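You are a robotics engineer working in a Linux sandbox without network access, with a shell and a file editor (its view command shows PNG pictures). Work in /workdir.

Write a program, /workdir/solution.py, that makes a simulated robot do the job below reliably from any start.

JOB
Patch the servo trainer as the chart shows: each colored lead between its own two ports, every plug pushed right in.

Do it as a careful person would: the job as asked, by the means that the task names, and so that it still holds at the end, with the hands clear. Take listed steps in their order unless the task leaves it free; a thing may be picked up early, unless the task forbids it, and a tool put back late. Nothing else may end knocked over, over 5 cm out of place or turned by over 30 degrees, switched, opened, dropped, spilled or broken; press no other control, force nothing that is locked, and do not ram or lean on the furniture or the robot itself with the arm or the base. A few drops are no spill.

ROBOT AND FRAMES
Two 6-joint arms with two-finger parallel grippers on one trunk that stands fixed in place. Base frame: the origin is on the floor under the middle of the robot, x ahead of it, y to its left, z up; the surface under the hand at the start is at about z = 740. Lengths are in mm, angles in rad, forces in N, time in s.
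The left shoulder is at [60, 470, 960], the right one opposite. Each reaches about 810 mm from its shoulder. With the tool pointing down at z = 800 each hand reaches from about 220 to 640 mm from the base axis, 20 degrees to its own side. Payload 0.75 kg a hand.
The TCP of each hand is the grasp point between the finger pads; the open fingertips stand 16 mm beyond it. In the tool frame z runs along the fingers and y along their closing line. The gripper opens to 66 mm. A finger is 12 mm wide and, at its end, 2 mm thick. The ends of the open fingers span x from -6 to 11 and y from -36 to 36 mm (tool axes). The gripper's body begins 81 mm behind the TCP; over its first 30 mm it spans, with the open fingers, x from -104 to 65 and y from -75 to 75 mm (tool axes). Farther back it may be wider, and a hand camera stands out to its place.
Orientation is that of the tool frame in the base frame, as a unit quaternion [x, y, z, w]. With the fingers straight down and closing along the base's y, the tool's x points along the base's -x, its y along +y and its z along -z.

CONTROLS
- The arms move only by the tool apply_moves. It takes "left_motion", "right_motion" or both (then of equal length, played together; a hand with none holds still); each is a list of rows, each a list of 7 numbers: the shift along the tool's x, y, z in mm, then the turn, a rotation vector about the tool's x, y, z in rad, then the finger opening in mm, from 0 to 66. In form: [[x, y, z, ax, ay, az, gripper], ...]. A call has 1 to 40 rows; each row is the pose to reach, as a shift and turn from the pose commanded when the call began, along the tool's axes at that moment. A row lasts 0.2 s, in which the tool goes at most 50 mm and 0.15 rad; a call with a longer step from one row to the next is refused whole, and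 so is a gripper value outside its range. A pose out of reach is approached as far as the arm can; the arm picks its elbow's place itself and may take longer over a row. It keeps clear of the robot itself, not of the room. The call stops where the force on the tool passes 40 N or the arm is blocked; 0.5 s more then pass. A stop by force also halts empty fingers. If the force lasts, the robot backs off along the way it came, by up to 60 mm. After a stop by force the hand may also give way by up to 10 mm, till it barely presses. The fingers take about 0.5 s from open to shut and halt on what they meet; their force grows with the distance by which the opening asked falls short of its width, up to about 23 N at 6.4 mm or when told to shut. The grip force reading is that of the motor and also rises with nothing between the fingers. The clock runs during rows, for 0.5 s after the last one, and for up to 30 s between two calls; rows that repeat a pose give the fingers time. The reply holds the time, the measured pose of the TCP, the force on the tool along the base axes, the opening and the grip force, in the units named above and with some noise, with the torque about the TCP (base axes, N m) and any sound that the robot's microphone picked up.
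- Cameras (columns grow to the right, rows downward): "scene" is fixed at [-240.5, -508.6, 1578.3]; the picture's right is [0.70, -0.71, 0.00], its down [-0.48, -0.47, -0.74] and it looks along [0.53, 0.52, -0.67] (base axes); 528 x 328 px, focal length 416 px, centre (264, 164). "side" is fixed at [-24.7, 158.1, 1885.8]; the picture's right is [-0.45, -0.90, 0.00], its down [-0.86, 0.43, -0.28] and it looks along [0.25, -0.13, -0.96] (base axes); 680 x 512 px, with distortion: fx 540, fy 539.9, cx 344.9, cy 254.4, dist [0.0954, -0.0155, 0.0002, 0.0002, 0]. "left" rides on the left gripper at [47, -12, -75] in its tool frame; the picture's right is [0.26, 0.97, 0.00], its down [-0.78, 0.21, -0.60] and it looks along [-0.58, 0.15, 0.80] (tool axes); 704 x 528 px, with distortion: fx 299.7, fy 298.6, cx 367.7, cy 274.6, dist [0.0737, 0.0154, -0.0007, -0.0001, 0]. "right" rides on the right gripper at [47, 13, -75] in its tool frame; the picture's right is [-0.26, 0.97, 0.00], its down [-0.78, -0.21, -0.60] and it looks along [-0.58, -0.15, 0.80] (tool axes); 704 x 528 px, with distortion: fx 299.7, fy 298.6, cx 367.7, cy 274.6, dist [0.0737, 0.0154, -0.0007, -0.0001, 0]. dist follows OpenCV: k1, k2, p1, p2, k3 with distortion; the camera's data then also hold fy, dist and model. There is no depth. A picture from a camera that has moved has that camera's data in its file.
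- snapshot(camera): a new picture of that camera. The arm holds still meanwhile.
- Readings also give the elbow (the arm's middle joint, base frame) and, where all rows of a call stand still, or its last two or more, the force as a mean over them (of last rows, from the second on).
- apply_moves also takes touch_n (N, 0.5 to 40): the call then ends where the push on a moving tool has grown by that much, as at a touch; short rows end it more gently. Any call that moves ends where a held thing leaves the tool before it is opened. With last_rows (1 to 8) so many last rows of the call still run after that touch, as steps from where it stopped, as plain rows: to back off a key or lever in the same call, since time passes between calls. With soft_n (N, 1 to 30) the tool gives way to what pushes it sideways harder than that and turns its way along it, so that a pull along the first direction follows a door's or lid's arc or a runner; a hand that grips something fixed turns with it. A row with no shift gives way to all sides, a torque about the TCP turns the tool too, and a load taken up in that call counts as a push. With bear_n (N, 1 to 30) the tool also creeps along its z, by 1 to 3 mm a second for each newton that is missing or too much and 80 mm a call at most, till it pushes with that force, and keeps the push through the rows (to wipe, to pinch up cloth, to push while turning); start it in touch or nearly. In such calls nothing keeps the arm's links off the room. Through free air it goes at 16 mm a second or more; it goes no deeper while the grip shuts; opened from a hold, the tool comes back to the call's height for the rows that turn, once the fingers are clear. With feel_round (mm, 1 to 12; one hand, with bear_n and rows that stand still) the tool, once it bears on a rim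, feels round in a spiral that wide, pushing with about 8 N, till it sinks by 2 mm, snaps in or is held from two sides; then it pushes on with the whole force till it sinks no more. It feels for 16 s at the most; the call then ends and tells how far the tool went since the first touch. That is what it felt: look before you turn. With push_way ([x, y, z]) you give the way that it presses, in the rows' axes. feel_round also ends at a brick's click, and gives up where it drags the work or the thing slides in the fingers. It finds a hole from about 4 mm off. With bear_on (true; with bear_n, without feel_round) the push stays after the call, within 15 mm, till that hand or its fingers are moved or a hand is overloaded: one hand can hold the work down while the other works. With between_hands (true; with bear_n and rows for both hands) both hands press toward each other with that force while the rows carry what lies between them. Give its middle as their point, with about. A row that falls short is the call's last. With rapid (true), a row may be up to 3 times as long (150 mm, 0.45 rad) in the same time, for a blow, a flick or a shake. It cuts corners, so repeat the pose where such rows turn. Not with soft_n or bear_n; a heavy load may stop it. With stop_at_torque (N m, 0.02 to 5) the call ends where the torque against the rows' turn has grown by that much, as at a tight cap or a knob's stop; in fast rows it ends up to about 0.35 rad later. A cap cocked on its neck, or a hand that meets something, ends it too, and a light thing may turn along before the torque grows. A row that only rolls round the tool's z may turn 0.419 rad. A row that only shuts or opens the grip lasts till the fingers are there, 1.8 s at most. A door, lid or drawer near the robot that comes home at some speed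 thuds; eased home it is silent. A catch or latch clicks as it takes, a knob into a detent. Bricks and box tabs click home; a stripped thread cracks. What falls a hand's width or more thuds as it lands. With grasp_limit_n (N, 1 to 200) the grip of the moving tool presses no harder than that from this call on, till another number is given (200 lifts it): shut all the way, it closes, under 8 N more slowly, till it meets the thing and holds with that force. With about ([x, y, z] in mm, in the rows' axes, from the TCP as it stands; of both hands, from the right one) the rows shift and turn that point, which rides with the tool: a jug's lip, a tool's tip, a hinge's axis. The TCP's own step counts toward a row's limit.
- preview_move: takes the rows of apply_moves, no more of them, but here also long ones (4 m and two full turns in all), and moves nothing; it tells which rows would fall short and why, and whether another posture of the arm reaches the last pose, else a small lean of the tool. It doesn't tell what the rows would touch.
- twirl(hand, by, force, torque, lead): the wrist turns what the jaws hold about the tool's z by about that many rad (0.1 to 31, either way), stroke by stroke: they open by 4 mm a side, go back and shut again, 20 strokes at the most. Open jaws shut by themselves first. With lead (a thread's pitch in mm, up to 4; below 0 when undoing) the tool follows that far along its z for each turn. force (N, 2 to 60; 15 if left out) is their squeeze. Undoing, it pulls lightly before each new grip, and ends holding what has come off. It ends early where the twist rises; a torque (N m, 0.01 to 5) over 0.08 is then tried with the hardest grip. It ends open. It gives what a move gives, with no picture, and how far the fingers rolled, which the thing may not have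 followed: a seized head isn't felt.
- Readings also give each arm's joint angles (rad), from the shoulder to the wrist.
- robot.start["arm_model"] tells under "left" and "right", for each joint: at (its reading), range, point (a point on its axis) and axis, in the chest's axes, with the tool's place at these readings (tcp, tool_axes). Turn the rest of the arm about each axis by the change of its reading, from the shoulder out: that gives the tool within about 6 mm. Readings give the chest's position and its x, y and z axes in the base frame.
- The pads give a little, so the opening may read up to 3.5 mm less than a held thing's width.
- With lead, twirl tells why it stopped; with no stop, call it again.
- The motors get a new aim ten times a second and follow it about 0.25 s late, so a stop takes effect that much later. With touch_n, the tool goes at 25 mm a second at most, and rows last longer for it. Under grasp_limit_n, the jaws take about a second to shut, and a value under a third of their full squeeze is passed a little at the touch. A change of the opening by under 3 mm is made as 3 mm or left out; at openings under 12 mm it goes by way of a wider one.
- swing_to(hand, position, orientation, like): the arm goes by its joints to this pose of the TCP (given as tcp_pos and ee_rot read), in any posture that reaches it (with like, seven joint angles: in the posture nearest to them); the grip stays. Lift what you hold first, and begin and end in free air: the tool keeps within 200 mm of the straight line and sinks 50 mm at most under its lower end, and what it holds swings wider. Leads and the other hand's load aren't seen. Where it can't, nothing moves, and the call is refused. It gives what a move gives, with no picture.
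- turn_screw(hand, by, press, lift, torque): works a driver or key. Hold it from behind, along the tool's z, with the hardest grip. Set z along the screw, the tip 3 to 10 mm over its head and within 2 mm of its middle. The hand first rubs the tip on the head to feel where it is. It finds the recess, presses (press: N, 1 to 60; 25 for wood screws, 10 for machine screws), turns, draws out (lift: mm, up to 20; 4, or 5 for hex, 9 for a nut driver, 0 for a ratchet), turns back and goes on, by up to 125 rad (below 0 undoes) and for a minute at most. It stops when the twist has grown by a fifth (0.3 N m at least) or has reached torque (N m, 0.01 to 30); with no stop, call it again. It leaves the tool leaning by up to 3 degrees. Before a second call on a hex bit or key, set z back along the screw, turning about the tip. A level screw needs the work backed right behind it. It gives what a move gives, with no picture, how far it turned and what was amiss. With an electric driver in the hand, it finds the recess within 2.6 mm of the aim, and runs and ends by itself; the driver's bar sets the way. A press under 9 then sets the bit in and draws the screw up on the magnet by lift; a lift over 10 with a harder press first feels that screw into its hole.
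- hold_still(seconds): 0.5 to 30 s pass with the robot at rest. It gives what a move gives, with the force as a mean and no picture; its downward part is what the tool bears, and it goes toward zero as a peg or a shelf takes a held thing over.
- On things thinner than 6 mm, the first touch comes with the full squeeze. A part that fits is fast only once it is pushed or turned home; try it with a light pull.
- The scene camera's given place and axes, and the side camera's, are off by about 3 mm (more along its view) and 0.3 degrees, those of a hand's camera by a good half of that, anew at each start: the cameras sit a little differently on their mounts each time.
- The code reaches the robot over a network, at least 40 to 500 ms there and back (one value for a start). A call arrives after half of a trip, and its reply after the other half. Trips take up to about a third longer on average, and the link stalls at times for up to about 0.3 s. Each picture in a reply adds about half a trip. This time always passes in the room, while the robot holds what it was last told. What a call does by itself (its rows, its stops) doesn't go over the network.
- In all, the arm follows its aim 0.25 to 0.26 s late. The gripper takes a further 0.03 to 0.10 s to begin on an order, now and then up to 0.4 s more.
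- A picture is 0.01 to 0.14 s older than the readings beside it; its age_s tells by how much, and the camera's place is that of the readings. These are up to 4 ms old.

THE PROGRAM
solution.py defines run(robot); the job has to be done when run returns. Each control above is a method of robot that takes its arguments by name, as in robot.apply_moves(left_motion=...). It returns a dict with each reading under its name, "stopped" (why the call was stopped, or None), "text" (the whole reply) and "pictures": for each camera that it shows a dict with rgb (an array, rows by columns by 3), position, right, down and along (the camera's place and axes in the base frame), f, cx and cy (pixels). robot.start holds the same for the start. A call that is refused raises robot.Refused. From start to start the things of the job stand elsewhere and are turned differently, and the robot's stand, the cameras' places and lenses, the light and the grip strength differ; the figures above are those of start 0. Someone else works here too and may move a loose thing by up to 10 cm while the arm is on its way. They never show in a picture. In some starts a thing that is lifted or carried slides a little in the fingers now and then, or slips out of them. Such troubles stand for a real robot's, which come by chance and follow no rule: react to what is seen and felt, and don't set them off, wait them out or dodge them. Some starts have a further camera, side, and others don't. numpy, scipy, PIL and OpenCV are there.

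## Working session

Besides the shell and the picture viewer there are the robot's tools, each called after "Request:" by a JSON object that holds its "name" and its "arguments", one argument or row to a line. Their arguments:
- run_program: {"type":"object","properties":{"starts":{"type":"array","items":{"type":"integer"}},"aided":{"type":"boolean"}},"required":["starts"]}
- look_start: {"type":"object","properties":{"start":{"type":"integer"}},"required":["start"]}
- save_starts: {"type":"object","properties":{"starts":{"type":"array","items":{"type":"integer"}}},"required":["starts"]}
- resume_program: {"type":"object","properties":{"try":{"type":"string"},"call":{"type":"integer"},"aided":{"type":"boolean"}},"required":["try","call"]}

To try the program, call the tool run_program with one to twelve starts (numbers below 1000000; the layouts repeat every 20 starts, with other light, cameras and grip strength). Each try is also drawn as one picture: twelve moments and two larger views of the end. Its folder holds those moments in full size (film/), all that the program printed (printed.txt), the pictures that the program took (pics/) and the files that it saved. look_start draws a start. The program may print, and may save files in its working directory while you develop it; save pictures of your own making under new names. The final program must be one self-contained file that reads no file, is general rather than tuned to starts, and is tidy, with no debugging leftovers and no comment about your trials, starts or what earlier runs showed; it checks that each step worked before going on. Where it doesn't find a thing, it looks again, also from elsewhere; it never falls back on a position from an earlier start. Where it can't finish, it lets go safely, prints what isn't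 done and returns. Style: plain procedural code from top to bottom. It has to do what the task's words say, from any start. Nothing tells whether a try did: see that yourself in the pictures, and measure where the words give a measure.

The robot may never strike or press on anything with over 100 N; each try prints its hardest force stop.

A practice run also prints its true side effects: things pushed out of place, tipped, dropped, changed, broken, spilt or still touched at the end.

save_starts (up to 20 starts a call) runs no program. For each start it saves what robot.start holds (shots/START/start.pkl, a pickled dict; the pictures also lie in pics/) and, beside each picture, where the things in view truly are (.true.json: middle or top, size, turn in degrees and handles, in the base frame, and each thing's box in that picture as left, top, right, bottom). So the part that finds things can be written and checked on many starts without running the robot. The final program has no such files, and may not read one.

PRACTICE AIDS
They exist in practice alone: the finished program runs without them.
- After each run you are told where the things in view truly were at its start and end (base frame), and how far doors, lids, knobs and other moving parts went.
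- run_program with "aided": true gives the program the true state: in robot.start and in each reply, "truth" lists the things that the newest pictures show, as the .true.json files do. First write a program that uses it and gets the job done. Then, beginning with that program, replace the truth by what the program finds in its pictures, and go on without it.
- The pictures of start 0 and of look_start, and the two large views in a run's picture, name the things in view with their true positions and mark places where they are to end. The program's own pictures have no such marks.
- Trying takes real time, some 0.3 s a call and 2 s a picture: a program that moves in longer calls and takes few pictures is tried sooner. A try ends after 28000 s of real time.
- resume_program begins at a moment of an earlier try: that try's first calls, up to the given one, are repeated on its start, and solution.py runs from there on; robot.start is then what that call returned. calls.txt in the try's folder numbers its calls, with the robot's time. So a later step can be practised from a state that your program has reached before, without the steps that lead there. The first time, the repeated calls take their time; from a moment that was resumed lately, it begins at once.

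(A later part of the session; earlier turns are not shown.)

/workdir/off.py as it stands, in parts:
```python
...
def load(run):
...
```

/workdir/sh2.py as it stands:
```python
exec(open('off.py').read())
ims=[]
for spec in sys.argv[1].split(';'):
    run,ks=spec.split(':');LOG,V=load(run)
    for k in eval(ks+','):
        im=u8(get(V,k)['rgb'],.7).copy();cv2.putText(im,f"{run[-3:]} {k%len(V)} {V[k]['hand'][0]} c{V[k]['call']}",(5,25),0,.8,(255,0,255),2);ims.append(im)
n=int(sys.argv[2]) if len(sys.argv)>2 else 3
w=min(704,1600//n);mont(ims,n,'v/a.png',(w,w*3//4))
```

```bash
cd /workdir; for d in runs/02[678]_start*; do grep -E "seated" $d/log.txt | tail -22 | awk -v d=$d '$5<29.6 && substr($6,2)+0>=30 {print d, $0}'; done | cut -c1-120; cat > t102.py <<'E'
import pickle
LOG=pickle.load(open('runs/028_start169/log.pkl','rb'))[0]
for k in range(304,316):
    n,a,r=LOG[k];print(k,n,[l for l in r['text'].split('\n') if not l.startswith(('left_','right_','chest','time','left j','right j'))],r.get('right_ft_force'),r.get('right_opening'))
E
python3 t102.py
```

```text
runs/026_start123 [267 v44] seated blue 19.9 h42 s0.88 e24 r9 p6 t4
runs/026_start123 [365 v50] seated red 19.9 h48 s1.00 e24 r9 p6 t1
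runs/026_start123 [440 v56] seated green 21.8 h48 s1.00 e24 r9 p4 t3
runs/026_start123 [636 v72] seated black 28.1 h31 s0.65 e23 r9 p7 t0
runs/026_start124 [255 v42] seated blue 17.7 h38 s0.81 e23 r8 p8 t1
runs/026_start124 [278 v43] seated blue 23.1 h44 s0.94 e23 r8 p2 t0
runs/026_start124 [406 v55] seated blue 19.2 h44 s0.92 e21 r6 p7 t3
runs/026_start124 [765 v87] seated yellow 20.4 h33 s0.70 e19 r6 p4 t1
runs/026_start128 [179 v36] seated green 16.4 h41 s0.85 e24 r9 p3 t2
runs/026_start128 [399 v54] seated red 21.4 h48 s1.00 e24 r9 p4 t1
runs/026_start128 [546 v68] seated yellow 18.7 h40 s0.83 e23 r9 p7 t2
runs/026_start128 [908 v113] seated black 29.5 h34 s0.72 e23 r8 p11 t4
runs/026_start130 [763 v89] seated green 27.2 h32 s0.70 e19 r4 p3 t0
runs/026_start130 [909 v101] seated yellow 20.5 h36 s0.77 e20 r6 p7 t2
runs/026_start131 [175 v36] seated green 22.5 h48 s1.00 e24 r9 p8 t5
runs/026_start131 [305 v46] seated orange 19.6 h48 s1.00 e24 r9 p8 t1
runs/026_start131 [532 v64] seated blue 12.8 h44 s0.90 e25 r10 p7 t3
runs/026_start133 [493 v63] seated blue 19.0 h47 s1.00 e23 r8 p9 t4
runs/026_start133 [604 v72] seated green 19.4 h47 s0.98 e23 r8 p9 t3
runs/026_start133 [679 v78] seated yellow 24.3 h46 s0.96 e23 r9 p5 t1
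runs/026_start133 [755 v86] seated yellow 19.1 h39 s0.83 e20 r8 p8 t2
runs/026_start134 [817 v112] seated yellow 22.7 h36 s0.75 e23 r9 p5 t1
runs/026_start134 [917 v118] seated black 19.9 h32 s0.68 e15 r8 p3 t1
runs/026_start136 [1293 v303] seated blue 16.7 h43 s0.90 e24 r9 p6 t3
runs/026_start137 [373 v53] seated red 19.9 h42 s0.89 e23 r8 p3 t2
runs/026_start137 [591 v73] seated green 18.3 h45 s0.96 e22 r7 p2 t1
runs/026_start137 [850 v98] seated blue 29.4 h45 s0.94 e24 r9 p5 t0
runs/026_start138 [116 v32] seated blue 17.4 h43 s0.91 e23 r8 p5 t1
runs/026_start138 [192 v38] seated blue 25.7 h48 s1.00 e24 r9 p8 t1
runs/026_start138 [667 v76] seated orange 28.4 h44 s0.92 e23 r9 p5 t0
runs/026_start139 [118 v32] seated green 16.3 h48 s1.00 e24 r9 p5 t2
runs/026_start139 [303 v46] seated green 22.8 h47 s1.00 e23 r8 p5 t3
runs/026_start139 [472 v60] seated red 18.0 h47 s0.98 e23 r8 p8 t2
runs/027_start136 [235 v56] seated green 23.5 h47 s1.00 e23 r8 p6 t3
runs/027_start140 [167 v38] seated green 18.0 h45 s0.94 e23 r9 p4 t2
runs/027_start140 [437 v61] seated red 17.0 h47 s1.00 e23 r8 p6 t1
runs/027_start140 [655 v82] seated yellow 19.9 h39 s0.83 e19 r6 p5 t1
runs/027_start142 [890 v130] seated red 29.5 h47 s1.00 e23 r8 p7 t5
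runs/027_start145 [390 v56] seated red 28.0 h48 s1.00 e24 r9 p3 t0
runs/027_start147 [120 v33] seated orange 20.4 h34 s0.71 e19 r7 p5 t2
runs/027_start147 [197 v39] seated orange 23.4 h34 s0.71 e22 r9 p4 t0
runs/027_start147 [561 v71] seated yellow 26.9 h36 s0.75 e22 r8 p4 t0
runs/027_start148 [119 v32] seated green 19.7 h48 s1.00 e24 r9 p10 t5
runs/027_start148 [198 v38] seated green 19.8 h47 s0.98 e23 r8 p7 t4
runs/027_start148 [423 v56] seated red 18.1 h47 s0.98 e23 r8 p5 t2
runs/027_start152 [1543 v349] seated green 23.1 h48 s1.00 e24 r9 p2 t0
runs/027_start153 [500 v61] seated blue 20.0 h41 s0.85 e24 r9 p8 t2
runs/027_start153 [576 v67] seated blue 18.7 h41 s0.87 e22 r7 p7 t4
runs/027_start153 [608 v68] seated blue 24.2 h37 s0.79 e23 r8 p5 t0
runs/027_start153 [802 v84] seated yellow 24.0 h32 s0.68 e20 r8 p4 t1
runs/027_start155 [167 v36] seated green 23.1 h49 s1.00 e25 r10 p5 t0
runs/027_start155 [375 v54] seated red 17.6 h45 s0.96 e22 r7 p6 t1
runs/027_start155 [524 v65] seated blue 28.5 h46 s0.96 e24 r9 p7 t0
runs/027_start157 [552 v70] seated green 21.9 h48 s1.00 e24 r9 p7 t2
runs/027_start157 [764 v88] seated yellow 20.6 h36 s0.77 e23 r8 p7 t3
runs/028_start160 [787 v85] seated yellow 20.0 h37 s0.77 e21 r7 p3 t1
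runs/028_start160 [882 v94] seated yellow 13.5 h42 s0.88 e22 r8 p6 t2
runs/028_start162 [897 v94] seated yellow 27.9 h32 s0.70 e17 r2 p4 t0
runs/028_start162 [928 v95] seated yellow 24.5 h33 s0.69 e12 r4 p5 t2
runs/028_start162 [983 v97] seated yellow 27.6 h32 s0.65 e19 r4 p3 t1
runs/028_start162 [1078 v107] seated yellow 23.9 h34 s0.71 e21 r9 p6 t1
runs/028_start164 [560 v64] seated blue 17.0 h43 s0.90 e23 r8 p10 t4
runs/028_start164 [659 v70] seated orange 20.2 h43 s0.90 e24 r9 p7 t3
runs/028_start164 [832 v84] seated red 28.5 h47 s0.98 e24 r9 p4 t0
runs/028_start164 [900 v90] seated red 19.9 h45 s0.96 e21 r6 p6 t0
runs/028_start166 [148 v39] seated green 18.9 h47 s0.98 e23 r8 p3 t1
runs/028_start166 [224 v45] seated green 16.6 h44 s0.94 e20 r6 p5 t2
runs/028_start167 [443 v60] seated orange 17.3 h45 s0.94 e23 r8 p6 t1
runs/028_start167 [678 v80] seated blue 19.5 h45 s0.96 e23 r8 p6 t3
runs/028_start168 [166 v36] seated green 17.1 h49 s1.00 e25 r10 p6 t2
runs/028_start168 [294 v46] seated blue 19.6 h47 s0.98 e24 r9 p5 t2
runs/028_start168 [465 v63] seated yellow 17.4 h47 s0.98 e23 r9 p6 t1
runs/028_start168 [488 v64] seated yellow 28.3 h47 s0.98 e24 r9 p8 t0
runs/028_start169 [304 v53] seated green 28.6 h47 s0.98 e24 r9 p2 t0
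runs/028_start169 [532 v73] seated yellow 17.8 h40 s0.85 e18 r6 p6 t1
runs/028_start169 [606 v79] seated yellow 20.4 h43 s0.90 e21 r8 p6 t3
runs/028_start169 [809 v97] seated green 28.4 h48 s1.00 e24 r9 p8 t5
runs/028_start170 [989 v104] seated blue 28.8 h34 s0.72 e23 r8 p6 t5
runs/028_start170 [991 v105] seated blue 28.8 h44 s0.92 e24 r9 p10 t4
runs/028_start170 [1030 v109] seated blue 29.0 h43 s0.90 e24 r9 p8 t4
runs/028_start171 [116 v32] seated blue 19.9 h47 s1.00 e23 r8 p7 t2
runs/028_start171 [502 v62] seated green 24.5 h48 s1.00 e24 r9 p4 t0
runs/028_start172 [433 v85] seated green 17.1 h46 s0.96 e23 r8 p7 t4
runs/028_start172 [802 v137] seated red 21.0 h44 s0.92 e24 r9 p2 t0
runs/028_start173 [142 v35] seated red 17.2 h40 s0.85 e22 r7 p4 t2
runs/028_start173 [261 v45] seated blue 17.1 h36 s0.75 e24 r9 p4 t1
runs/028_start173 [783 v94] seated yellow 18.1 h37 s0.77 e21 r7 p4 t2
runs/028_start173 [867 v101] seated red 29.5 h32 s0.91 e15 r0 p4 t2
runs/028_start178 [214 v39] seated blue 16.0 h45 s0.94 e24 r9 p6 t2
runs/028_start178 [311 v45] seated green 19.3 h46 s0.96 e24 r9 p3 t1
runs/028_start178 [444 v55] seated yellow 20.4 h35 s0.73 e22 r8 p7 t3
304 apply_moves [] [0.5, 0.5, 3.9] 21.9
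305 apply_moves [] [1.4, 1.0, 3.9] 21.9
306 apply_moves [] [1.5, 1.6, 3.9] 21.9
307 apply_moves [] [-6.3, -4.5, 3.1] 21.9
308 apply_moves [] [-6.1, -4.7, 2.8] 7.8
309 apply_moves [] [-10.1, -5.0, 3.6] 7.8
310 apply_moves [] [-8.6, -5.4, 3.4] 7.8
311 apply_moves ['heard: snap'] [-10.6, -3.5, 2.0] 8.4
312 apply_moves [] [-11.7, -4.5, 4.1] 8.1
313 apply_moves [] [10.1, 6.2, -5.1] 8.1
314 apply_moves [] [-0.7, -0.3, -0.2] 21.9
315 apply_moves [] [7.6, 5.1, -5.4] 21.9
```

```bash
cd /workdir; for s in 162 160 170 172 164 178; do echo "== $s"; grep -E "THUD|STOP|pick failed|REVERSED|TUG|not seen|PULL OUT|JOB|lay down|SWUNG|travel failed" runs/028_start$s/log.txt | sed -e 's/(the readings are from after the stop); the commanded pose is now the measured one//' | cut -c1-130; done
```

```text
== 162
[67 v27] JOB green (-166,306,6.9,89) -> 5 left (-3, 25, 0, 0) 0.1 True False -107.0
[152 v33] JOB blue (-259,-131,6.9,95) -> 6 right (-3, 25, 0, 0) 5.4 True False -107.0
[211 v38] STOP stopped in row 1 (left hand): the held thing left the tool; the commanded pose is now the measured one []
[244 v40] JOB blue (-233,-177,6.9,-125) -> 7 left (-3, 25, 10, 0) 7.4 True False -107.0
[283 v43] STOP stopped in row 2 (left hand): the force on the tool passed its limit at 40 N  []
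[317 v46] JOB orange (-46,-307,7.0,-88) -> 11 right (-3, 15, 10, 0) 3.5 True False -107.0
[388 v50] JOB orange (-65,332,6.9,85) -> 2 left (-3, 25, -10, 0) 2.1 True False -107.0
[437 v54] JOB green (-176,-214,6.9,-109) -> 10 right (-9, 25, 0, 0) 4.6 True False -107.0
[512 v60] JOB red (-245,439,7.0,92) -> 0 left (-3, 25, 0, 0) 1.6 True False -157.0
[586 v66] JOB red (-231,144,7.0,-123) -> 1 left (4, 25, 0, 0) 2.8 True False -107.0
[635 v70] JOB black (-250,5,7.0,-100) -> 9 left (-3, 25, 0, 180) 10.0 False False -107.0
[644 v71] lay down at (-160,40,8.0,-0)
[654 v72] JOB black (-164,50,7.1,13) -> 9 right (-3, 25, 10, 0) 3.8 True False -107.0
[703 v76] JOB black (-188,-59,7.1,140) -> 8 right (4, 25, 0, 0) 2.4 True False -107.0
[750 v80] JOB yellow (-173,-94,7.0,84) -> 3 left (-3, 5, -10, 0) 16.1 True False -107.0
[762 v81] STOP stopped in row 9 (left hand): the force on the tool passed its limit at 40 N  []
[762 v81] lay down at (-173,-91,3.2,84)
[776 v83] JOB yellow (-169,-97,7.0,82) -> 3 left (4, 5, -10, 0) 11.6 True False -107.0
[845 v89] JOB yellow (-195,-58,7.1,-121) -> 4 left (-3, 25, 0, 0) 0.9 True False -107.0
[951 v95] STOP stopped in row 2 (left hand): the force on the tool passed its limit at 40 N  []
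[977 v96] STOP stopped in row 2 (left hand): the force on the tool passed its limit at 40 N  []
[983 v97] PULL OUT 4
[1001 v97] lay down at (-135,80,10.2,-0)
[1012 v99] JOB yellow (-141,63,7.0,-34) -> 4 left (-3, 15, 0, 0) 2.9 True False -107.0
[1023 v101] lay down at (-160,40,12.3,-0)
[1032 v102] JOB yellow (-156,41,7.1,-22) -> 4 left (-3, 25, 0, 0) 1.3 True False -107.0
== 160
[67 v27] JOB blue (-151,-381,7.0,-85) -> 7 right (-3, 25, 0, 0) 2.4 True False -157.0
[115 v31] JOB blue (-195,51,6.9,89) -> 6 left (-3, 25, 0, 0) 0.5 True False -107.0
[119 v32] not seen from hover
[121 v33] JOB blue (-198,52,7.0,89) -> 6 left (4, 25, 0, 0) 2.8 True False -107.0
[169 v37] JOB green (-75,134,7.0,94) -> 5 left (-3, 25, -10, 0) 2.3 True False -107.0
[238 v41] STOP stopped in row 6 (left hand): the force on the tool passed its limit at 40 N  []
[272 v42] STOP stopped in row 2 (left hand): the force on the tool passed its limit at 40 N  []
[306 v44] JOB green (-34,-363,7.0,-86) -> 10 right (-3, 15, 10, 0) 3.6 True False -107.0
[378 v50] JOB orange (-97,-367,7.0,-90) -> 11 right (-3, 25, 0, 0) 0.9 True False -107.0
[428 v54] JOB orange (-96,330,7.0,92) -> 2 left (-3, 25, 0, 0) 0.6 True False -107.0
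[515 v60] JOB red (-251,159,7.1,-94) -> 1 left (-3, 5, -10, 0) 9.1 True False -107.0
[515 v60] travel failed -6.860182814870257
[610 v70] JOB red (-41,199,7.0,-34) -> 1 left (-9, 15, 10, 0) 8.9 True False -107.0
[661 v74] JOB red (-227,391,7.0,124) -> 0 left (-3, 25, 0, 0) 2.5 True False -107.0
[709 v78] JOB yellow (-61,-188,7.1,85) -> 3 right (-3, 25, 10, 180) 13.7 False False -157.0
[720 v79] lay down at (-160,40,8.5,180)
[731 v80] JOB yellow (-178,44,7.1,158) -> 3 left (-3, 25, 0, 0) 0.1 True False -157.0
[815 v86] JOB yellow (-106,28,7.0,-120) -> 4 left (-3, 25, 0, 0) 0.9 True False -107.0
[821 v88] not seen from hover
[823 v89] JOB yellow (-109,14,7.0,-136) -> 4 left (4, 25, 10, 0) 3.2 True False -107.0
[908 v95] JOB black (-196,130,9.3,-94) -> 9 left (-3, 25, 0, 180) 10.1 False False -107.0
[917 v96] lay down at (-160,40,8.0,-0)
[927 v97] JOB black (-165,37,7.1,13) -> 9 right (-3, 25, 0, 0) 2.1 True False -157.0
[987 v103] JOB black (-205,-24,7.0,137) -> 8 right (-3, 25, 0, 0) 0.5 True False -107.0
== 170
[67 v27] JOB blue (-181,-164,7.0,90) -> 6 right (-3, 25, 0, 0) 3.3 True False -107.0
[114 v31] JOB green (-41,360,7.0,88) -> 5 left (-3, 15, -10, 0) 6.2 True False -107.0
[190 v37] JOB blue (-178,-217,6.9,-106) -> 7 right (-3, 25, 0, 0) 1.4 True False -107.0
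[238 v41] JOB yellow (-193,-50,7.0,87) -> 3 left (-3, 5, -10, 0) 9.6 True False -107.0
[287 v45] JOB yellow (-220,-29,6.9,-122) -> 4 left (-3, 25, 0, 0) 0.0 True False -107.0
[335 v49] JOB orange (-39,-246,6.9,-92) -> 11 right (-3, 15, 10, 0) 8.5 True False -107.0
[336 v49] travel failed -4.487710063908246
[435 v55] JOB green (-60,-224,7.6,-75) -> 10 right (-3, 25, 10, 0) 3.5 True False -107.0
[507 v61] JOB orange (-34,326,7.1,78) -> 2 left (-3, 15, -10, 0) 3.6 True False -107.0
[508 v61] travel failed -6.313879837924141
[560 v66] JOB red (-269,82,7.3,-90) -> 1 left (-3, 25, -10, 0) 2.3 True False -107.0
[606 v70] JOB red (-246,372,7.0,132) -> 0 left (-3, 25, 10, 0) 3.1 True False -107.0
[680 v76] JOB black (-199,93,7.0,-92) -> 9 left (-3, 25, 0, 180) 10.1 False False -107.0
[689 v77] lay down at (-190,-80,9.2,-150)
[700 v78] JOB black (-192,-88,6.9,-128) -> 9 right (-3, 25, 10, 0) 4.6 True False -107.0
[743 v82] JOB black (-92,-95,7.0,144) -> 8 right (4, 15, 0, 0) 9.1 True False -107.0
[753 v83] STOP stopped in row 15 (right hand): the force on the tool passed its limit at 40 N  []
[753 v83] lay down at (-91,-95,6.4,144)
[763 v84] JOB black (-93,-96,7.0,131) -> 8 right (-9, 25, -10, 0) 7.2 True False -107.0
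[773 v85] STOP stopped in row 29 (right hand): the force on the tool passed its limit at 40 N  []
[773 v85] lay down at (-93,-95,7.2,130)
[783 v86] JOB black (-91,-98,7.0,104) -> 8 right (-3, 25, -10, 0) 6.0 True False -107.0
[793 v87] STOP stopped in row 30 (right hand): the force on the tool passed its limit at 40 N  []
[793 v87] lay down at (-92,-96,6.2,103)
[803 v88] JOB black (-92,-99,7.0,74) -> 8 right (-3, 25, 0, 0) 0.4 True False -107.0
[813 v89] lay down at (-135,-120,8.0,-0)
[814 v89] lay down at (-92,-99,5.1,76)
[823 v90] JOB black (-93,-100,7.0,59) -> 8 right (-3, 25, 10, 0) 1.6 True False -107.0
[833 v91] lay down at (-135,-120,8.0,0)
[834 v91] lay down at (-94,-102,7.0,58)
[845 v93] JOB black (-93,-102,7.0,57) -> 8 right (4, 25, 0, 0) 11.6 True False -107.0
[855 v94] lay down at (-135,-120,8.0,-0)
[856 v94] lay down at (-94,-102,6.5,55)
[865 v95] JOB black (-95,-101,7.0,50) -> 8 right (-3, 15, 0, 0) 2.8 True False -107.0
[967 v100] STOP stopped in row 4 (right hand): the force on the tool passed its limit at 48 N  []
[983 v103] STOP stopped in row 2 (right hand): the held thing left the tool; the commanded pose is now the measured one []
[1014 v105] STOP stopped in row 2 (right hand): the force on the tool passed its limit at 40 N  []
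== 172
[67 v27] TUG orange [ -28.5 -209. ] [-200.    -2.8] [-132.4 -231.6] right (0, 5, 10, 180) 13.7
[67 v27] travel failed -12.60756497138133
[97 v34] JOB blue (-264,-69,7.0,96) -> 6 right (-3, 25, 10, 0) 4.2 True False -107.0
[149 v38] JOB blue (-234,-176,7.0,-123) -> 7 right (-3, 25, -10, 0) 4.2 True False -107.0
[227 v44] JOB green (-49,331,7.0,85) -> 5 left (-3, 25, -10, 0) 8.6 True False -107.0
[350 v66] travel failed -10.816589629121836
[352 v66] travel failed -2.5704770689733323
[375 v76] travel failed -0.09658679318988561
[385 v80] JOB green (-118,-269,6.9,-76) -> 10 right (-3, 25, 0, 0) 0.9 True False -107.0
[482 v97] travel failed -11.24180986177248
[484 v97] travel failed -2.191234846498787
[507 v107] travel failed -0.7157903238314702
[525 v114] TUG green [-103.5   37. ] [-54.3  44.2] [-131.4   63.6] left (0, 5, 0, 0) 10.9
[541 v116] JOB green (-89,59,7.0,20) -> 5 left (-3, 25, 0, 0) 1.3 True False -107.0
[586 v120] JOB orange (-82,125,7.0,-12) -> 2 left (-3, 25, 0, 0) 1.2 True False -107.0
[637 v124] JOB orange (-138,-351,7.0,-55) -> 11 right (-3, 25, 0, 0) 1.0 True False -107.0
[687 v128] JOB red (-159,476,6.9,75) -> 0 left (-3, 25, 0, 0) 1.4 True False -107.0
[738 v132] JOB red (-245,153,6.9,-131) -> 1 left (-3, 25, 0, 0) 0.7 True False -107.0
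[825 v138] JOB black (-129,203,6.9,-100) -> 9 left (-3, 25, 0, 0) 10.0 False False -157.0
[834 v139] lay down at (-160,-80,8.0,-60)
[845 v140] JOB black (-162,-78,7.0,-62) -> 9 right (-3, 25, 10, 0) 2.3 True False -107.0
[896 v146] JOB black (-206,-26,7.0,112) -> 8 right (4, 25, 0, 0) 1.0 True False -107.0
[949 v150] JOB yellow (-221,-126,6.9,106) -> 3 right (-3, 25, 0, 0) 10.0 False False -107.0
[958 v151] lay down at (-135,40,8.0,60)
[973 v154] JOB yellow (-148,43,7.0,73) -> 3 left (-3, 25, -10, 0) 2.8 True False -107.0
[1019 v158] JOB yellow (-200,-42,6.9,-113) -> 4 left (4, 25, 0, 0) 1.1 True False -107.0
== 164
[67 v27] JOB green (-44,108,7.0,87) -> 5 left (-3, 15, -10, 0) 5.0 True False -107.0
[172 v33] JOB green (-72,-386,7.0,-80) -> 10 right (-3, 25, 0, 0) 0.1 True False -107.0
[220 v37] JOB black (-140,92,7.2,-84) -> 9 left (-3, 25, 0, 180) 10.0 False False -157.0
[231 v38] lay down at (-190,40,8.0,0)
[241 v39] JOB black (-216,54,7.0,58) -> 9 right (-3, 25, 0, 0) 0.9 True False -157.0
[294 v43] JOB yellow (-132,-79,7.0,78) -> 3 left (-3, 5, -10, 0) 9.2 True False -107.0
[341 v47] JOB black (-179,-53,7.1,109) -> 8 right (-3, 25, 0, 0) 2.6 True False -107.0
[391 v51] JOB yellow (-151,-67,7.0,-89) -> 4 left (-3, 25, 0, 0) 0.0 True False -107.0
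[442 v55] JOB blue (-205,-24,6.9,83) -> 6 left (-3, 25, 0, 0) 3.8 True False -107.0
[490 v59] JOB blue (-223,-184,7.0,-124) -> 7 right (-3, 15, 10, 0) 8.0 True False -107.0
[587 v65] JOB orange (-31,-346,7.0,-90) -> 11 right (-3, 5, 10, 0) 8.7 True False -107.0
[587 v65] travel failed -0.3437873829585527
[686 v71] JOB orange (-27,322,7.0,91) -> 2 left (-3, 25, -20, 0) 14.9 False False -107.0
[686 v71] travel failed -9.620400466584577
[703 v74] lay down at (-135,240,8.0,90)
[712 v75] JOB orange (-154,273,7.0,122) -> 2 left (-3, 25, 0, 0) 0.6 True False -107.0
[760 v79] JOB red (-265,348,7.3,93) -> 0 left (-3, 25, 10, 0) 3.1 True False -107.0
[851 v85] JOB red (-229,139,7.0,-124) -> 1 left (-3, 25, 0, 0) 1.0 True False -107.0
== 178
[67 v27] JOB blue (-255,-69,7.0,90) -> 6 right (-3, 25, 0, 0) 7.6 True False -107.0
[139 v32] STOP stopped in row 2 (right hand): the arm was blocked; the commanded pose is now the measured one []
[166 v34] JOB blue (-234,-186,7.0,-134) -> 7 right (-3, 25, 10, 0) 3.9 True False -107.0
[242 v40] JOB green (-45,164,7.0,89) -> 5 left (-3, 15, -10, 0) 5.8 True False -107.0
[335 v46] JOB yellow (-255,25,6.9,99) -> 3 left (-3, 25, 0, 0) 2.7 True False -107.0
[385 v50] JOB yellow (-217,-30,6.9,-119) -> 4 left (-3, 25, 0, 0) 0.0 True False -107.0
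[466 v56] JOB green (-52,-332,6.9,-81) -> 10 right (-3, 25, 10, 0) 3.3 True True -107.0
[477 v57] lay down at (-135,-280,8.0,-90)
[486 v58] JOB orange (-32,-249,7.0,-93) -> 11 right (-3, 5, 10, 0) 9.1 True False -107.0
[486 v58] travel failed -9.417397953924713
[560 v62] JOB green (-132,-286,7.0,-65) -> 10 right (-3, 25, 0, 0) 0.8 True False -107.0
[618 v66] JOB orange (-18,317,6.9,77) -> 2 left (-3, 25, -20, 0) 15.2 False False -107.0
[619 v66] travel failed -13.812553233734036
[630 v67] lay down at (-135,200,8.0,90)
[639 v68] JOB orange (-138,206,7.0,113) -> 2 left (-3, 25, 0, 0) 0.3 True False -107.0
[690 v72] JOB red (-250,428,6.8,88) -> 0 left (-3, 25, 0, 0) 1.1 True False -107.0
[745 v76] JOB red (-241,149,6.9,-129) -> 1 left (-3, 25, 0, 0) 0.6 True False -107.0
[792 v80] JOB black (-187,82,7.0,-86) -> 9 left (4, 25, 0, 180) 12.3 False False -107.0
[801 v81] lay down at (-160,80,8.0,-0)
[811 v82] JOB black (-176,92,7.0,62) -> 9 right (-3, 25, 0, 0) 4.4 True False -107.0
[888 v88] JOB black (-145,-19,7.0,105) -> 8 right (-3, 25, 0, 0) 0.2 True False -107.0
```

```bash
cd /workdir; awk -F'[][ ]' '$2>=700 && $2<=893' runs/028_start170/log.txt | sed -e 's/(the readings are from after the stop); the commanded pose is now the measured one//' | grep -v -E "covers|search done" | cut -c1-200; python3 sh2.py '028_start170:82,83,84,88,90,95' 3
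```

```text
[700 v78] JOB black (-192,-88,6.9,-128) -> 9 right (-3, 25, 10, 0) 4.6 True False -107.0
[702 v79] hover (-191,-86,6.6,-128) h48 s1.00 e24 r9 p5 t0 ((-3, 25, 10, 0), np.float64(4.6)) True
[707 v79] grip [ 0.4 -0.8  0.4] 13.1 [2.7 3.4 0.8]
[712 v80] grip check 9.0 12.9 [-2.3  0.5  0.4] 15 tip [ -3.8   0.5 -11.3]
[715 v81] grip check 11.7 12.9 [ 1.4  0.  -0.4] -15 tip [-0.3  0.  12.2]
[715 v81] ring 10 [0.  0.4 1.3] -0.0
[724 v81] creep  0:-2.7,-0.2,-0.3/8 3:-0.6,-1.0,1.1/7 3:1.2,0.6,1.3/11 3:3.5,0.5,1.5/9 3:5.8,0.5,1.2/10 3:7.2,0.5,1.3/12
[737 v81] creep snap 0:7.3,0.5,1.4/12 3:7.7,0.6,1.0/9 6:9.6,0.8,0.9/11 6:9.8,0.9,0.9/16 9:12.7,0.9,0.5/14 9:15.3,1.0,0.2/20 9:17.2,1.0,0.0/20 9:17.9,1.4,-0.9/21 12:20.5,1.2,-0.7/19 12:23.2,1.3,-0.7/20
[743 v82] JOB black (-92,-95,7.0,144) -> 8 right (4, 15, 0, 0) 9.1 True False -107.0
[745 v83] hover (-92,-94,6.7,144) h37 s0.77 e16 r8 p3 t1 ((-3, 15, -10, 0), np.float64(5.1)) True
[750 v83] grip [1.  0.2 0.3] 13.9 [-4.3 -3.4  4.2]
[753 v83] STOP stopped in row 15 (right hand): the force on the tool passed its limit at 40 N  []
[753 v83] lay down at (-91,-95,6.4,144)
[763 v84] JOB black (-93,-96,7.0,131) -> 8 right (-9, 25, -10, 0) 7.2 True False -107.0
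[765 v85] hover (-93,-94,6.9,130) h29 s0.63 e12 r8 p1 t0 ((-3, 25, -10, 0), np.float64(3.6)) True
[770 v85] grip [ 1.  -0.2 -0.3] 12.9 [4.  1.4 7.5]
[773 v85] STOP stopped in row 29 (right hand): the force on the tool passed its limit at 40 N  []
[773 v85] lay down at (-93,-95,7.2,130)
[783 v86] JOB black (-91,-98,7.0,104) -> 8 right (-3, 25, -10, 0) 6.0 True False -107.0
[785 v87] hover (-92,-96,6.3,103) h32 s0.68 e18 r7 p6 t0 ((4, 25, 0, 0), np.float32(6.4)) True
[790 v87] grip [ 0.1 -0.3  0.2] 13.7 [-1.4 -1.   6. ]
[793 v87] STOP stopped in row 30 (right hand): the force on the tool passed its limit at 40 N  []
[793 v87] lay down at (-92,-96,6.2,103)
[803 v88] JOB black (-92,-99,7.0,74) -> 8 right (-3, 25, 0, 0) 0.4 True False -107.0
[805 v89] hover (-92,-99,5.8,76) h39 s0.85 e18 r5 p5 t1 ((-3, 25, 0, 0), np.float64(1.5)) True
[810 v89] grip [ 0.6 -1.2  0.7] 14.1 [-8.7 -6.2  3.8]
[813 v89] lay down at (-135,-120,8.0,-0)
[814 v89] lay down at (-92,-99,5.1,76)
[823 v90] JOB black (-93,-100,7.0,59) -> 8 right (-3, 25, 10, 0) 1.6 True False -107.0
[825 v91] hover (-93,-100,7.0,58) h38 s0.78 e21 r9 p5 t2 ((-3, 25, 10, 0), np.float64(5.6)) True
[830 v91] grip [ 1.3 -2.1 -0.3] 12.9 [-9.2 -7.2  4.2]
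[833 v91] lay down at (-135,-120,8.0,0)
[834 v91] lay down at (-94,-102,7.0,58)
[845 v93] JOB black (-93,-102,7.0,57) -> 8 right (4, 25, 0, 0) 11.6 True False -107.0
[847 v94] hover (-94,-102,7.0,55) h28 s0.58 e12 r2 p8 t5 ((-3, 15, 0, 0), np.float32(11.1)) True
[852 v94] grip [ 0.8 -0.3  0.5] 12.9 [-6.9 -6.8  5.1]
[855 v94] lay down at (-135,-120,8.0,-0)
[856 v94] lay down at (-94,-102,6.5,55)
[865 v95] JOB black (-95,-101,7.0,50) -> 8 right (-3, 15, 0, 0) 2.8 True False -107.0
[867 v96] hover (-96,-101,6.9,50) h25 s0.53 e13 r4 p10 t5 ((-3, 15, 0, 0), np.float32(10.7)) True
[872 v96] grip [ 2.  -1.3  3.3] 12.9 [-7.3 -9.   7.3]
[876 v97] grip check 18.4 12.9 [ 0.7  0.3 -0.6] -1 tip [0.7 0.3 0.2]
[879 v98] grip check 9.6 12.9 [-0.  -0.5 -0.6] -6 tip [-0.2 -0.5  3.9]
[879 v98] ring 30 [0.  0.2 0. ] 0.0
[893 v98] creep  0:-2.8,1.7,1.0/-5 0:-2.4,1.8,1.5/-2 3:-0.2,0.7,2.7/0 3:0.8,0.6,0.1/13 3:1.8,0.2,1.4/13 3:2.4,0.5,1.3/8 6:2.5,0.8,1.0/23 6:2.5,0.7,1.0/22 6:2.5,0.6,0.4/-2 6:6.1,0.2,3.5/9 2:8.0,0.4,2.6
```

View /workdir/v/a.png

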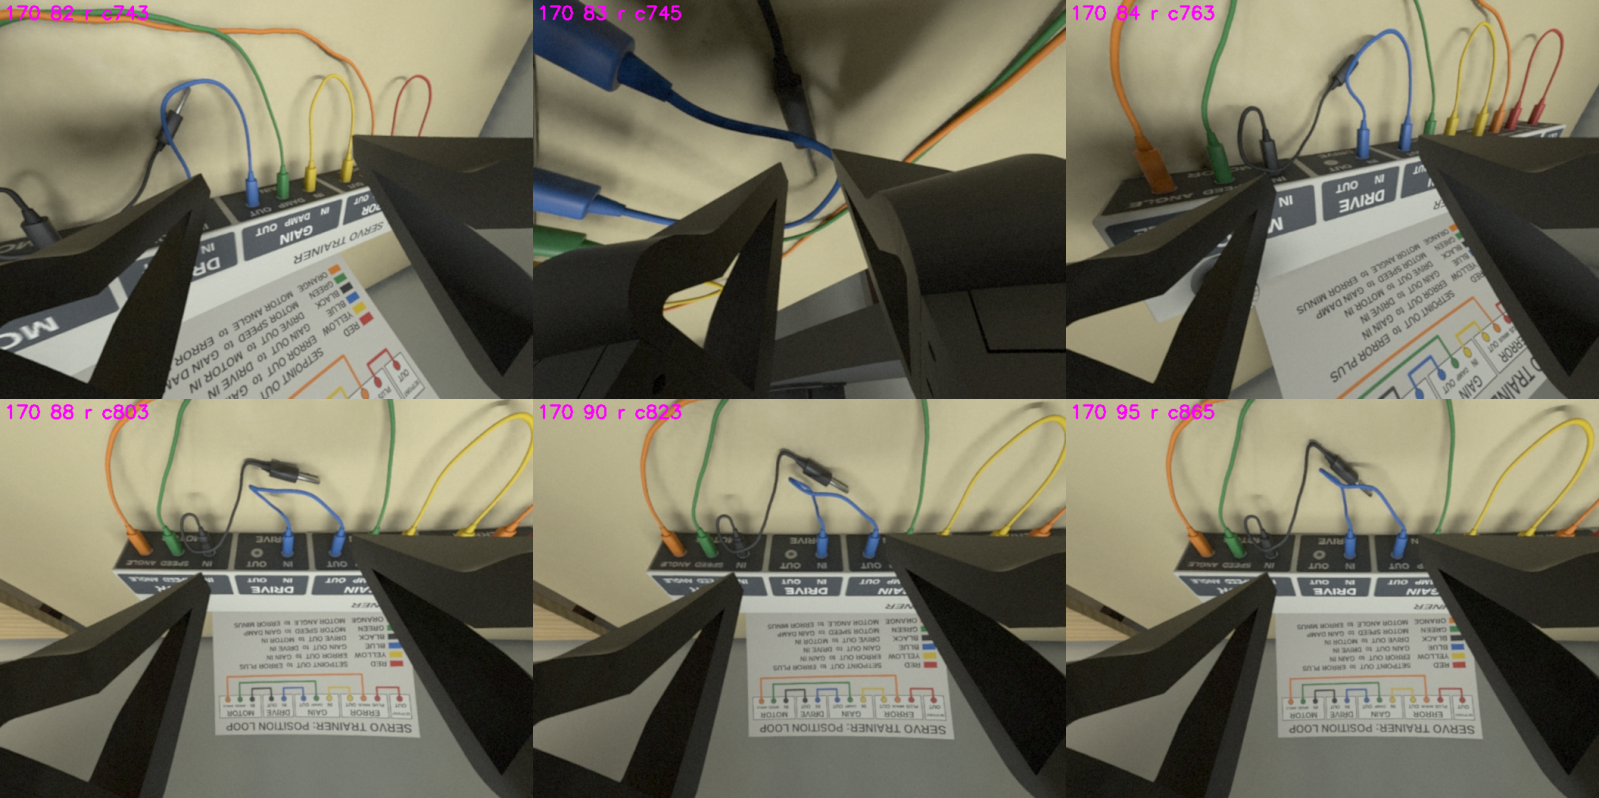

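```bash
cd /workdir; show(){ echo "== $1"; awk -F'[][ ]' -v a=$2 -v b=$3 '$2>=a && $2<=b' runs/028_start$1/log.txt | sed -e 's/(the readings are from after the stop); the commanded pose is now the measured one//' | grep -v -E "covers|search done|socket" | cut -c1-260; }; show 172 227 385; show 160 515 612; show 162 750 790; show 162 845 1030; python3 sh2.py '028_start162:80,81,82,95;028_start160:64,65;028_start172:47,48,49' 3
```

```text
== 172
[227 v44] JOB green (-49,331,7.0,85) -> 5 left (-3, 25, -10, 0) 8.6 True False -107.0
[231 v45] hover (-53,333,7.2,84) h46 s0.96 e22 r8 p10 t5 ((-3, 25, -10, 0), np.float64(9.2)) True
[236 v45] grip [0.2 0.9 1.1] 14.8 [-1.8 -1.3 12.8]
[240 v46] grip check 8.9 12.7 [-0.2 -0.5 -3.6] -1 tip [-0.2 -0.5 -2.8]
[243 v47] grip check 21.1 12.7 [0.4 0.  0. ] -1 tip [0.4 0.  0.4]
[243 v47] ring 34 [0.  0.3 0.9] -0.0
[263 v47] creep  0:-18.3,-0.5,-2.4/-6 3:-18.5,1.1,0.4/-4 6:-18.1,2.7,1.7/11 6:-18.0,1.1,2.0/-1 6:-17.8,0.7,-1.2/17 6:-17.4,-1.4,6.3/5 6:-18.0,-0.3,-3.6/4 6:-18.0,5.3,-6.0/-2 6:-18.3,3.9,4.0/8 6:-17.3,-1.2,2.5/15 6:-16.8,-3.3,2.8/16 6:-16.9,-3.6,-1.1/15 6:-17.1
[266 v48] grip check 5.2 12.7 [-2.   0.3 -4. ] 27 tip [ -7.2   0.3 -25.3]
[269 v49] grip check 7.7 12.7 [2.2 0.3 0.1] -4 tip [2.1 0.3 3. ]
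[269 v49] ring 3 [ 0.   1.6 -2.2] -0.0
[280 v49] creep  0:-2.5,1.4,-4.2/6 3:4.1,4.0,1.6/1 0:5.4,-1.2,-1.5/8 0:5.6,-3.1,-0.7/1 3:5.7,-2.0,-0.5/-4 6:6.0,0.7,-0.1/-1 6:6.7,1.4,-1.2/13 6:7.4,0.6,-2.6/16
[292 v49] creep  0:7.4,-1.4,-2.6/5 3:7.6,-2.4,-1.3/4 6:7.8,-2.8,-1.6/3 9:8.8,-0.2,-2.1/3 9:9.4,0.5,-2.7/14 12:12.2,4.6,-3.2/6 12:15.6,5.5,-4.7/19 8:17.2,4.8,-6.9/17 8:18.0,3.9,-6.0/11 8:18.9,3.1,-4.4/12 8:28.3,3.6,3.9/12 4:33.2,0.8,0.8/10
[294 v50] swung? -3.5 5.8 
[294 v50] seated green 13.3 h8 s0.20 e5 r1 p0 t0
[300 v51] seated green 24.6 h23 s0.47 e12 r10 p6 t1
[313 v51] creep  0:-44.4,-1.2,-0.8/9 3:-38.8,2.7,-0.1/6 0:-37.6,-1.3,-0.3/10 0:-35.3,-1.8,0.7/6 0:-33.6,-0.6,-0.7/9 0:-32.1,-0.4,-0.6/8 0:-31.4,-0.5,-0.1/10 0:-30.3,-0.7,0.1/11
[318 v52] seated green 20.1 h7 s0.15 e7 r4 p7 t1
[320 v53] seated green 19.7 h8 s0.17 e8 r2 p5 t1
[322 v54] seated green 22.8 h5 s0.10 e5 r0 p5 t0
[350 v66] travel failed -10.816589629121836
[352 v66] travel failed -2.5704770689733323
[375 v76] travel failed -0.09658679318988561
[385 v80] JOB green (-118,-269,6.9,-76) -> 10 right (-3, 25, 0, 0) 0.9 True False -107.0
== 160
[515 v60] JOB red (-251,159,7.1,-94) -> 1 left (-3, 5, -10, 0) 9.1 True False -107.0
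[515 v60] travel failed -6.860182814870257
[519 v61] hover (-254,162,6.8,-94) h45 s0.94 e24 r9 p15 t3 ((-3, 5, -10, 0), np.float64(12.8)) True
[524 v61] grip [0.5 0.4 0.6] 13.3 [-4.9  3.9  5.1]
[528 v62] grip check 30.4 13.3 [ 0.1  0.  -2.9] -2 tip [ 0.1  0.  -1.7]
[531 v63] grip check 17.5 13.3 [ 6.4  0.5 -5.3] 10 tip [  5.7   0.5 -13. ]
[531 v63] ring 39 [0.  0.4 0.3] -0.0
[543 v63] creep  0:-3.3,0.4,0.2/7 0:-1.9,-0.3,0.7/8 0:-0.4,-0.0,0.8/9 0:1.3,0.6,0.3/8 0:2.6,-0.1,0.7/8 0:4.2,0.3,0.6/7 0:5.2,-0.1,0.6/9 0:6.2,0.8,-0.6/8 0:7.3,0.2,0.3/8
[555 v63] creep  0:8.6,-0.4,0.5/8 0:8.9,-0.3,0.3/11 3:9.0,-0.5,-0.1/12 6:9.3,-0.5,-0.7/15 9:9.6,-0.5,-1.6/19 12:9.6,-0.4,-1.9/21 15:9.5,-0.2,-1.5/14 18:9.7,-0.0,-0.8/20 18:10.7,-0.2,0.2/24 18:10.9,-0.5,-0.0/25 18:11.0,-0.5,-0.3/24 18:10.8,-0.1,-0.2/17
[555 v63] BACK OFF [10.8 -0.1 -0.2]
[567 v63] creep  0:8.2,3.3,0.5/7 3:10.4,3.5,2.2/9 3:10.6,2.7,1.0/15 6:10.8,1.9,0.8/14 9:11.3,1.9,-1.3/20 12:11.3,1.7,-1.6/23 15:11.2,1.5,-1.3/24 18:11.6,1.0,-1.4/32 18:11.7,0.7,-1.6/34 18:11.7,0.5,-2.0/21 18:11.6,1.2,-1.6/19
[567 v63] BACK OFF [11.6  1.2 -1.6]
[580 v63] creep  0:10.2,-3.6,3.3/6 0:10.2,-3.4,1.3/5 3:11.5,-2.6,0.9/11 3:11.7,-2.6,0.5/13 6:12.0,-2.8,-0.3/11 9:12.6,-2.0,-1.9/19 12:12.9,-2.2,-2.5/20 15:12.7,-1.5,-2.1/14 18:12.9,-0.7,-1.8/27 18:13.5,-0.9,-2.2/23 18:13.6,-0.9,-2.5/24 18:13.6,-0.7,-2.4/15
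[580 v63] BACK OFF [13.6 -0.7 -2.4]
[593 v63] creep  0:11.8,3.9,2.0/7 3:13.2,4.1,3.5/13 3:13.7,3.9,2.6/15 6:14.3,3.5,1.4/16 9:15.0,2.8,-0.9/18 12:15.0,2.5,-0.8/22 15:15.2,2.2,0.3/20 18:15.5,1.7,0.4/28 18:16.7,1.1,-0.2/26 18:17.2,0.8,-0.4/26 18:17.7,0.2,-0.2/18 18:17.7,0.2,0.4/18
[595 v64] swung? 5.4 9.8 
[595 v64] seated red 16.4 h14 s0.50 e10 r3 p4 t0
[600 v65] seated red 30.0 h0 s0.00 e0 r0 p7 t3
[602 v66] seated red 30.0 h0 s0.00 e0 r0 p5 t3
[604 v67] seated red 30.0 h0 s0.00 e0 r0 p5 t0
[610 v70] JOB red (-41,199,7.0,-34) -> 1 left (-9, 15, 10, 0) 8.9 True False -107.0
[612 v71] hover (-40,201,6.9,-35) h31 s0.70 e18 r7 p9 t3 ((-9, 15, 10, 0), np.float64(8.4)) True
== 162
[750 v80] JOB yellow (-173,-94,7.0,84) -> 3 left (-3, 5, -10, 0) 16.1 True False -107.0
[754 v81] hover (-174,-92,7.0,84) h38 s0.78 e15 r6 p15 t5 ((4, 5, -10, 0), np.float64(17.2)) True
[759 v81] grip [-1.2  2.6  4.5] 13.3 [-6.5  9.  10.1]
[762 v81] STOP stopped in row 9 (left hand): the force on the tool passed its limit at 40 N  []
[762 v81] lay down at (-173,-91,3.2,84)
[776 v83] JOB yellow (-169,-97,7.0,82) -> 3 left (4, 5, -10, 0) 11.6 True False -107.0
[780 v84] hover (-169,-95,7.1,82) h38 s0.78 e17 r5 p15 t5 ((4, 5, -10, 0), np.float64(13.3)) True
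[785 v84] grip [ 0.4 -0.8 -0.6] 13.3 [-3.6  3.9  6. ]
[789 v85] grip check 34.5 13.0 [-0.6  0.5 -1.8] -2 tip [-0.7  0.5 -0.2]
== 162
[845 v89] JOB yellow (-195,-58,7.1,-121) -> 4 left (-3, 25, 0, 0) 0.9 True False -107.0
[847 v90] hover (-197,-61,7.1,-121) h36 s0.77 e13 r4 p6 t1 ((4, 25, 0, 0), np.float32(2.0)) True
[852 v90] grip [0.3 2.5 0.3] 14.2 [-9.1  9.6  4.1]
[856 v91] grip check 28.8 14.2 [-4.3  0.   0.6] 0 tip [-4.3  0.   1.1]
[859 v92] grip check 27.2 14.2 [-1.3 -0.5  1. ] 0 tip [-1.3 -0.5  0.6]
[859 v92] ring 24 [ 0.  -0.2 -0.3] 0.0
[871 v92] creep  0:-3.1,1.3,-0.1/8 0:-1.5,-1.2,0.9/8 0:0.5,-0.7,0.8/8 0:1.4,-0.4,0.3/10 0:2.1,-0.5,0.4/-4 0:2.2,-0.2,0.7/-2 3:3.4,-0.3,1.4/3 3:5.2,-0.1,1.5/10 3:8.7,-0.2,1.2/11
[889 v92] creep  0:8.9,-0.2,1.2/12 3:9.9,-0.2,1.3/11 3:10.4,-0.3,1.1/14 6:11.8,-0.1,1.5/13 6:13.4,-0.2,1.2/13 6:14.7,-0.3,1.3/13 6:15.1,-0.4,1.4/12 9:17.4,-0.0,1.4/16 9:18.3,-0.7,0.3/25 9:18.5,-0.7,0.1/26 12:22.3,-0.8,0.2/14 8:22.5,-0.7,0.1/17 11:22.7,-0.8,0.1
[891 v93] swung? -2.1 14.4 
[891 v93] seated yellow 26.7 h19 s0.63 e15 r6 p0 t0
[897 v94] seated yellow 27.9 h32 s0.70 e17 r2 p4 t0
[923 v94] creep  0:-40.6,-1.3,-1.6/10 0:-40.4,-1.2,-1.6/7 3:-39.0,-0.3,-1.1/9 3:-38.7,-0.4,-0.6/14 6:-38.6,-0.7,-0.5/17 9:-38.4,-0.9,-0.6/19 12:-38.2,-0.9,-0.5/9 15:-38.2,-0.7,-0.4/8 18:-37.9,-0.5,-0.5/14 21:-37.8,-0.5,-0.5/23 24:-37.7,-0.3,-0.5/19 27:-37.7,-0
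[928 v95] seated yellow 24.5 h33 s0.69 e12 r4 p5 t2
[951 v95] STOP stopped in row 2 (left hand): the force on the tool passed its limit at 40 N  []
[951 v95] creep  0:-40.7,-0.7,-1.2/8 0:-39.5,-0.9,-1.0/8 0:-38.9,-0.3,-1.2/5 3:-38.8,-0.1,-1.6/9 6:-38.4,-0.1,-1.4/13 9:-38.3,-0.6,-1.5/20 12:-37.6,-0.8,-1.4/8 15:-37.6,-0.4,-1.2/13 18:-37.5,-0.0,-0.6/14 21:-37.4,-0.0,-0.7/26 24:-37.3,0.3,-0.4/24 27:-37.4,0.3,
[957 v96] seated yellow 27.3 h29 s0.60 e20 r5 p3 t0
[977 v96] STOP stopped in row 2 (left hand): the force on the tool passed its limit at 40 N  []
[977 v96] creep  0:-40.4,-1.0,-1.0/8 3:-39.7,-0.9,-0.4/10 3:-38.5,-1.2,-0.0/8 3:-38.4,-1.4,-0.2/13 6:-38.2,-1.3,-0.5/14 9:-38.1,-1.4,-0.6/13 12:-37.9,-1.5,-0.7/9 15:-37.6,-0.6,0.3/13 18:-37.5,-0.6,0.4/22 21:-37.1,-1.2,0.1/26 24:-36.6,-0.6,-0.2/28 27:-36.6,-0.1
[983 v97] seated yellow 27.6 h32 s0.65 e19 r4 p3 t1
[983 v97] PULL OUT 4
[999 v97] creep  0:19.8,-0.4,-0.8/14 3:20.0,-0.5,-0.4/23 6:20.8,-0.4,-0.5/24 6:21.0,-0.5,-0.3/23 9:21.1,-0.4,-0.2/24 12:25.2,0.3,-0.3/16 8:29.8,0.4,-1.7/12 4:32.9,0.5,-1.7/10 0:35.5,0.3,-1.9/9 0:37.6,0.3,-1.4/9 0:40.4,-0.0,-1.0/9
[999 v97] creep  
[999 v97] creep  
[999 v97] creep  
[1001 v97] lay down at (-135,80,10.2,-0)
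[1012 v99] JOB yellow (-141,63,7.0,-34) -> 4 left (-3, 15, 0, 0) 2.9 True False -107.0
[1014 v100] hover (-137,59,9.6,-23) h31 s0.67 e8 r0 p12 t0 ((-3, 25, 10, 0), np.float32(2.6)) True
[1019 v100] grip [ 1.6 -1.3  1.7] 13.3 [-2.1  2.4  4.7]
[1023 v101] grip check 21.4 13.3 [-6.4  0.5  5.3] -23 tip [-10.1   0.5  23.7]
[1023 v101] lay down at (-160,40,12.3,-0)
```

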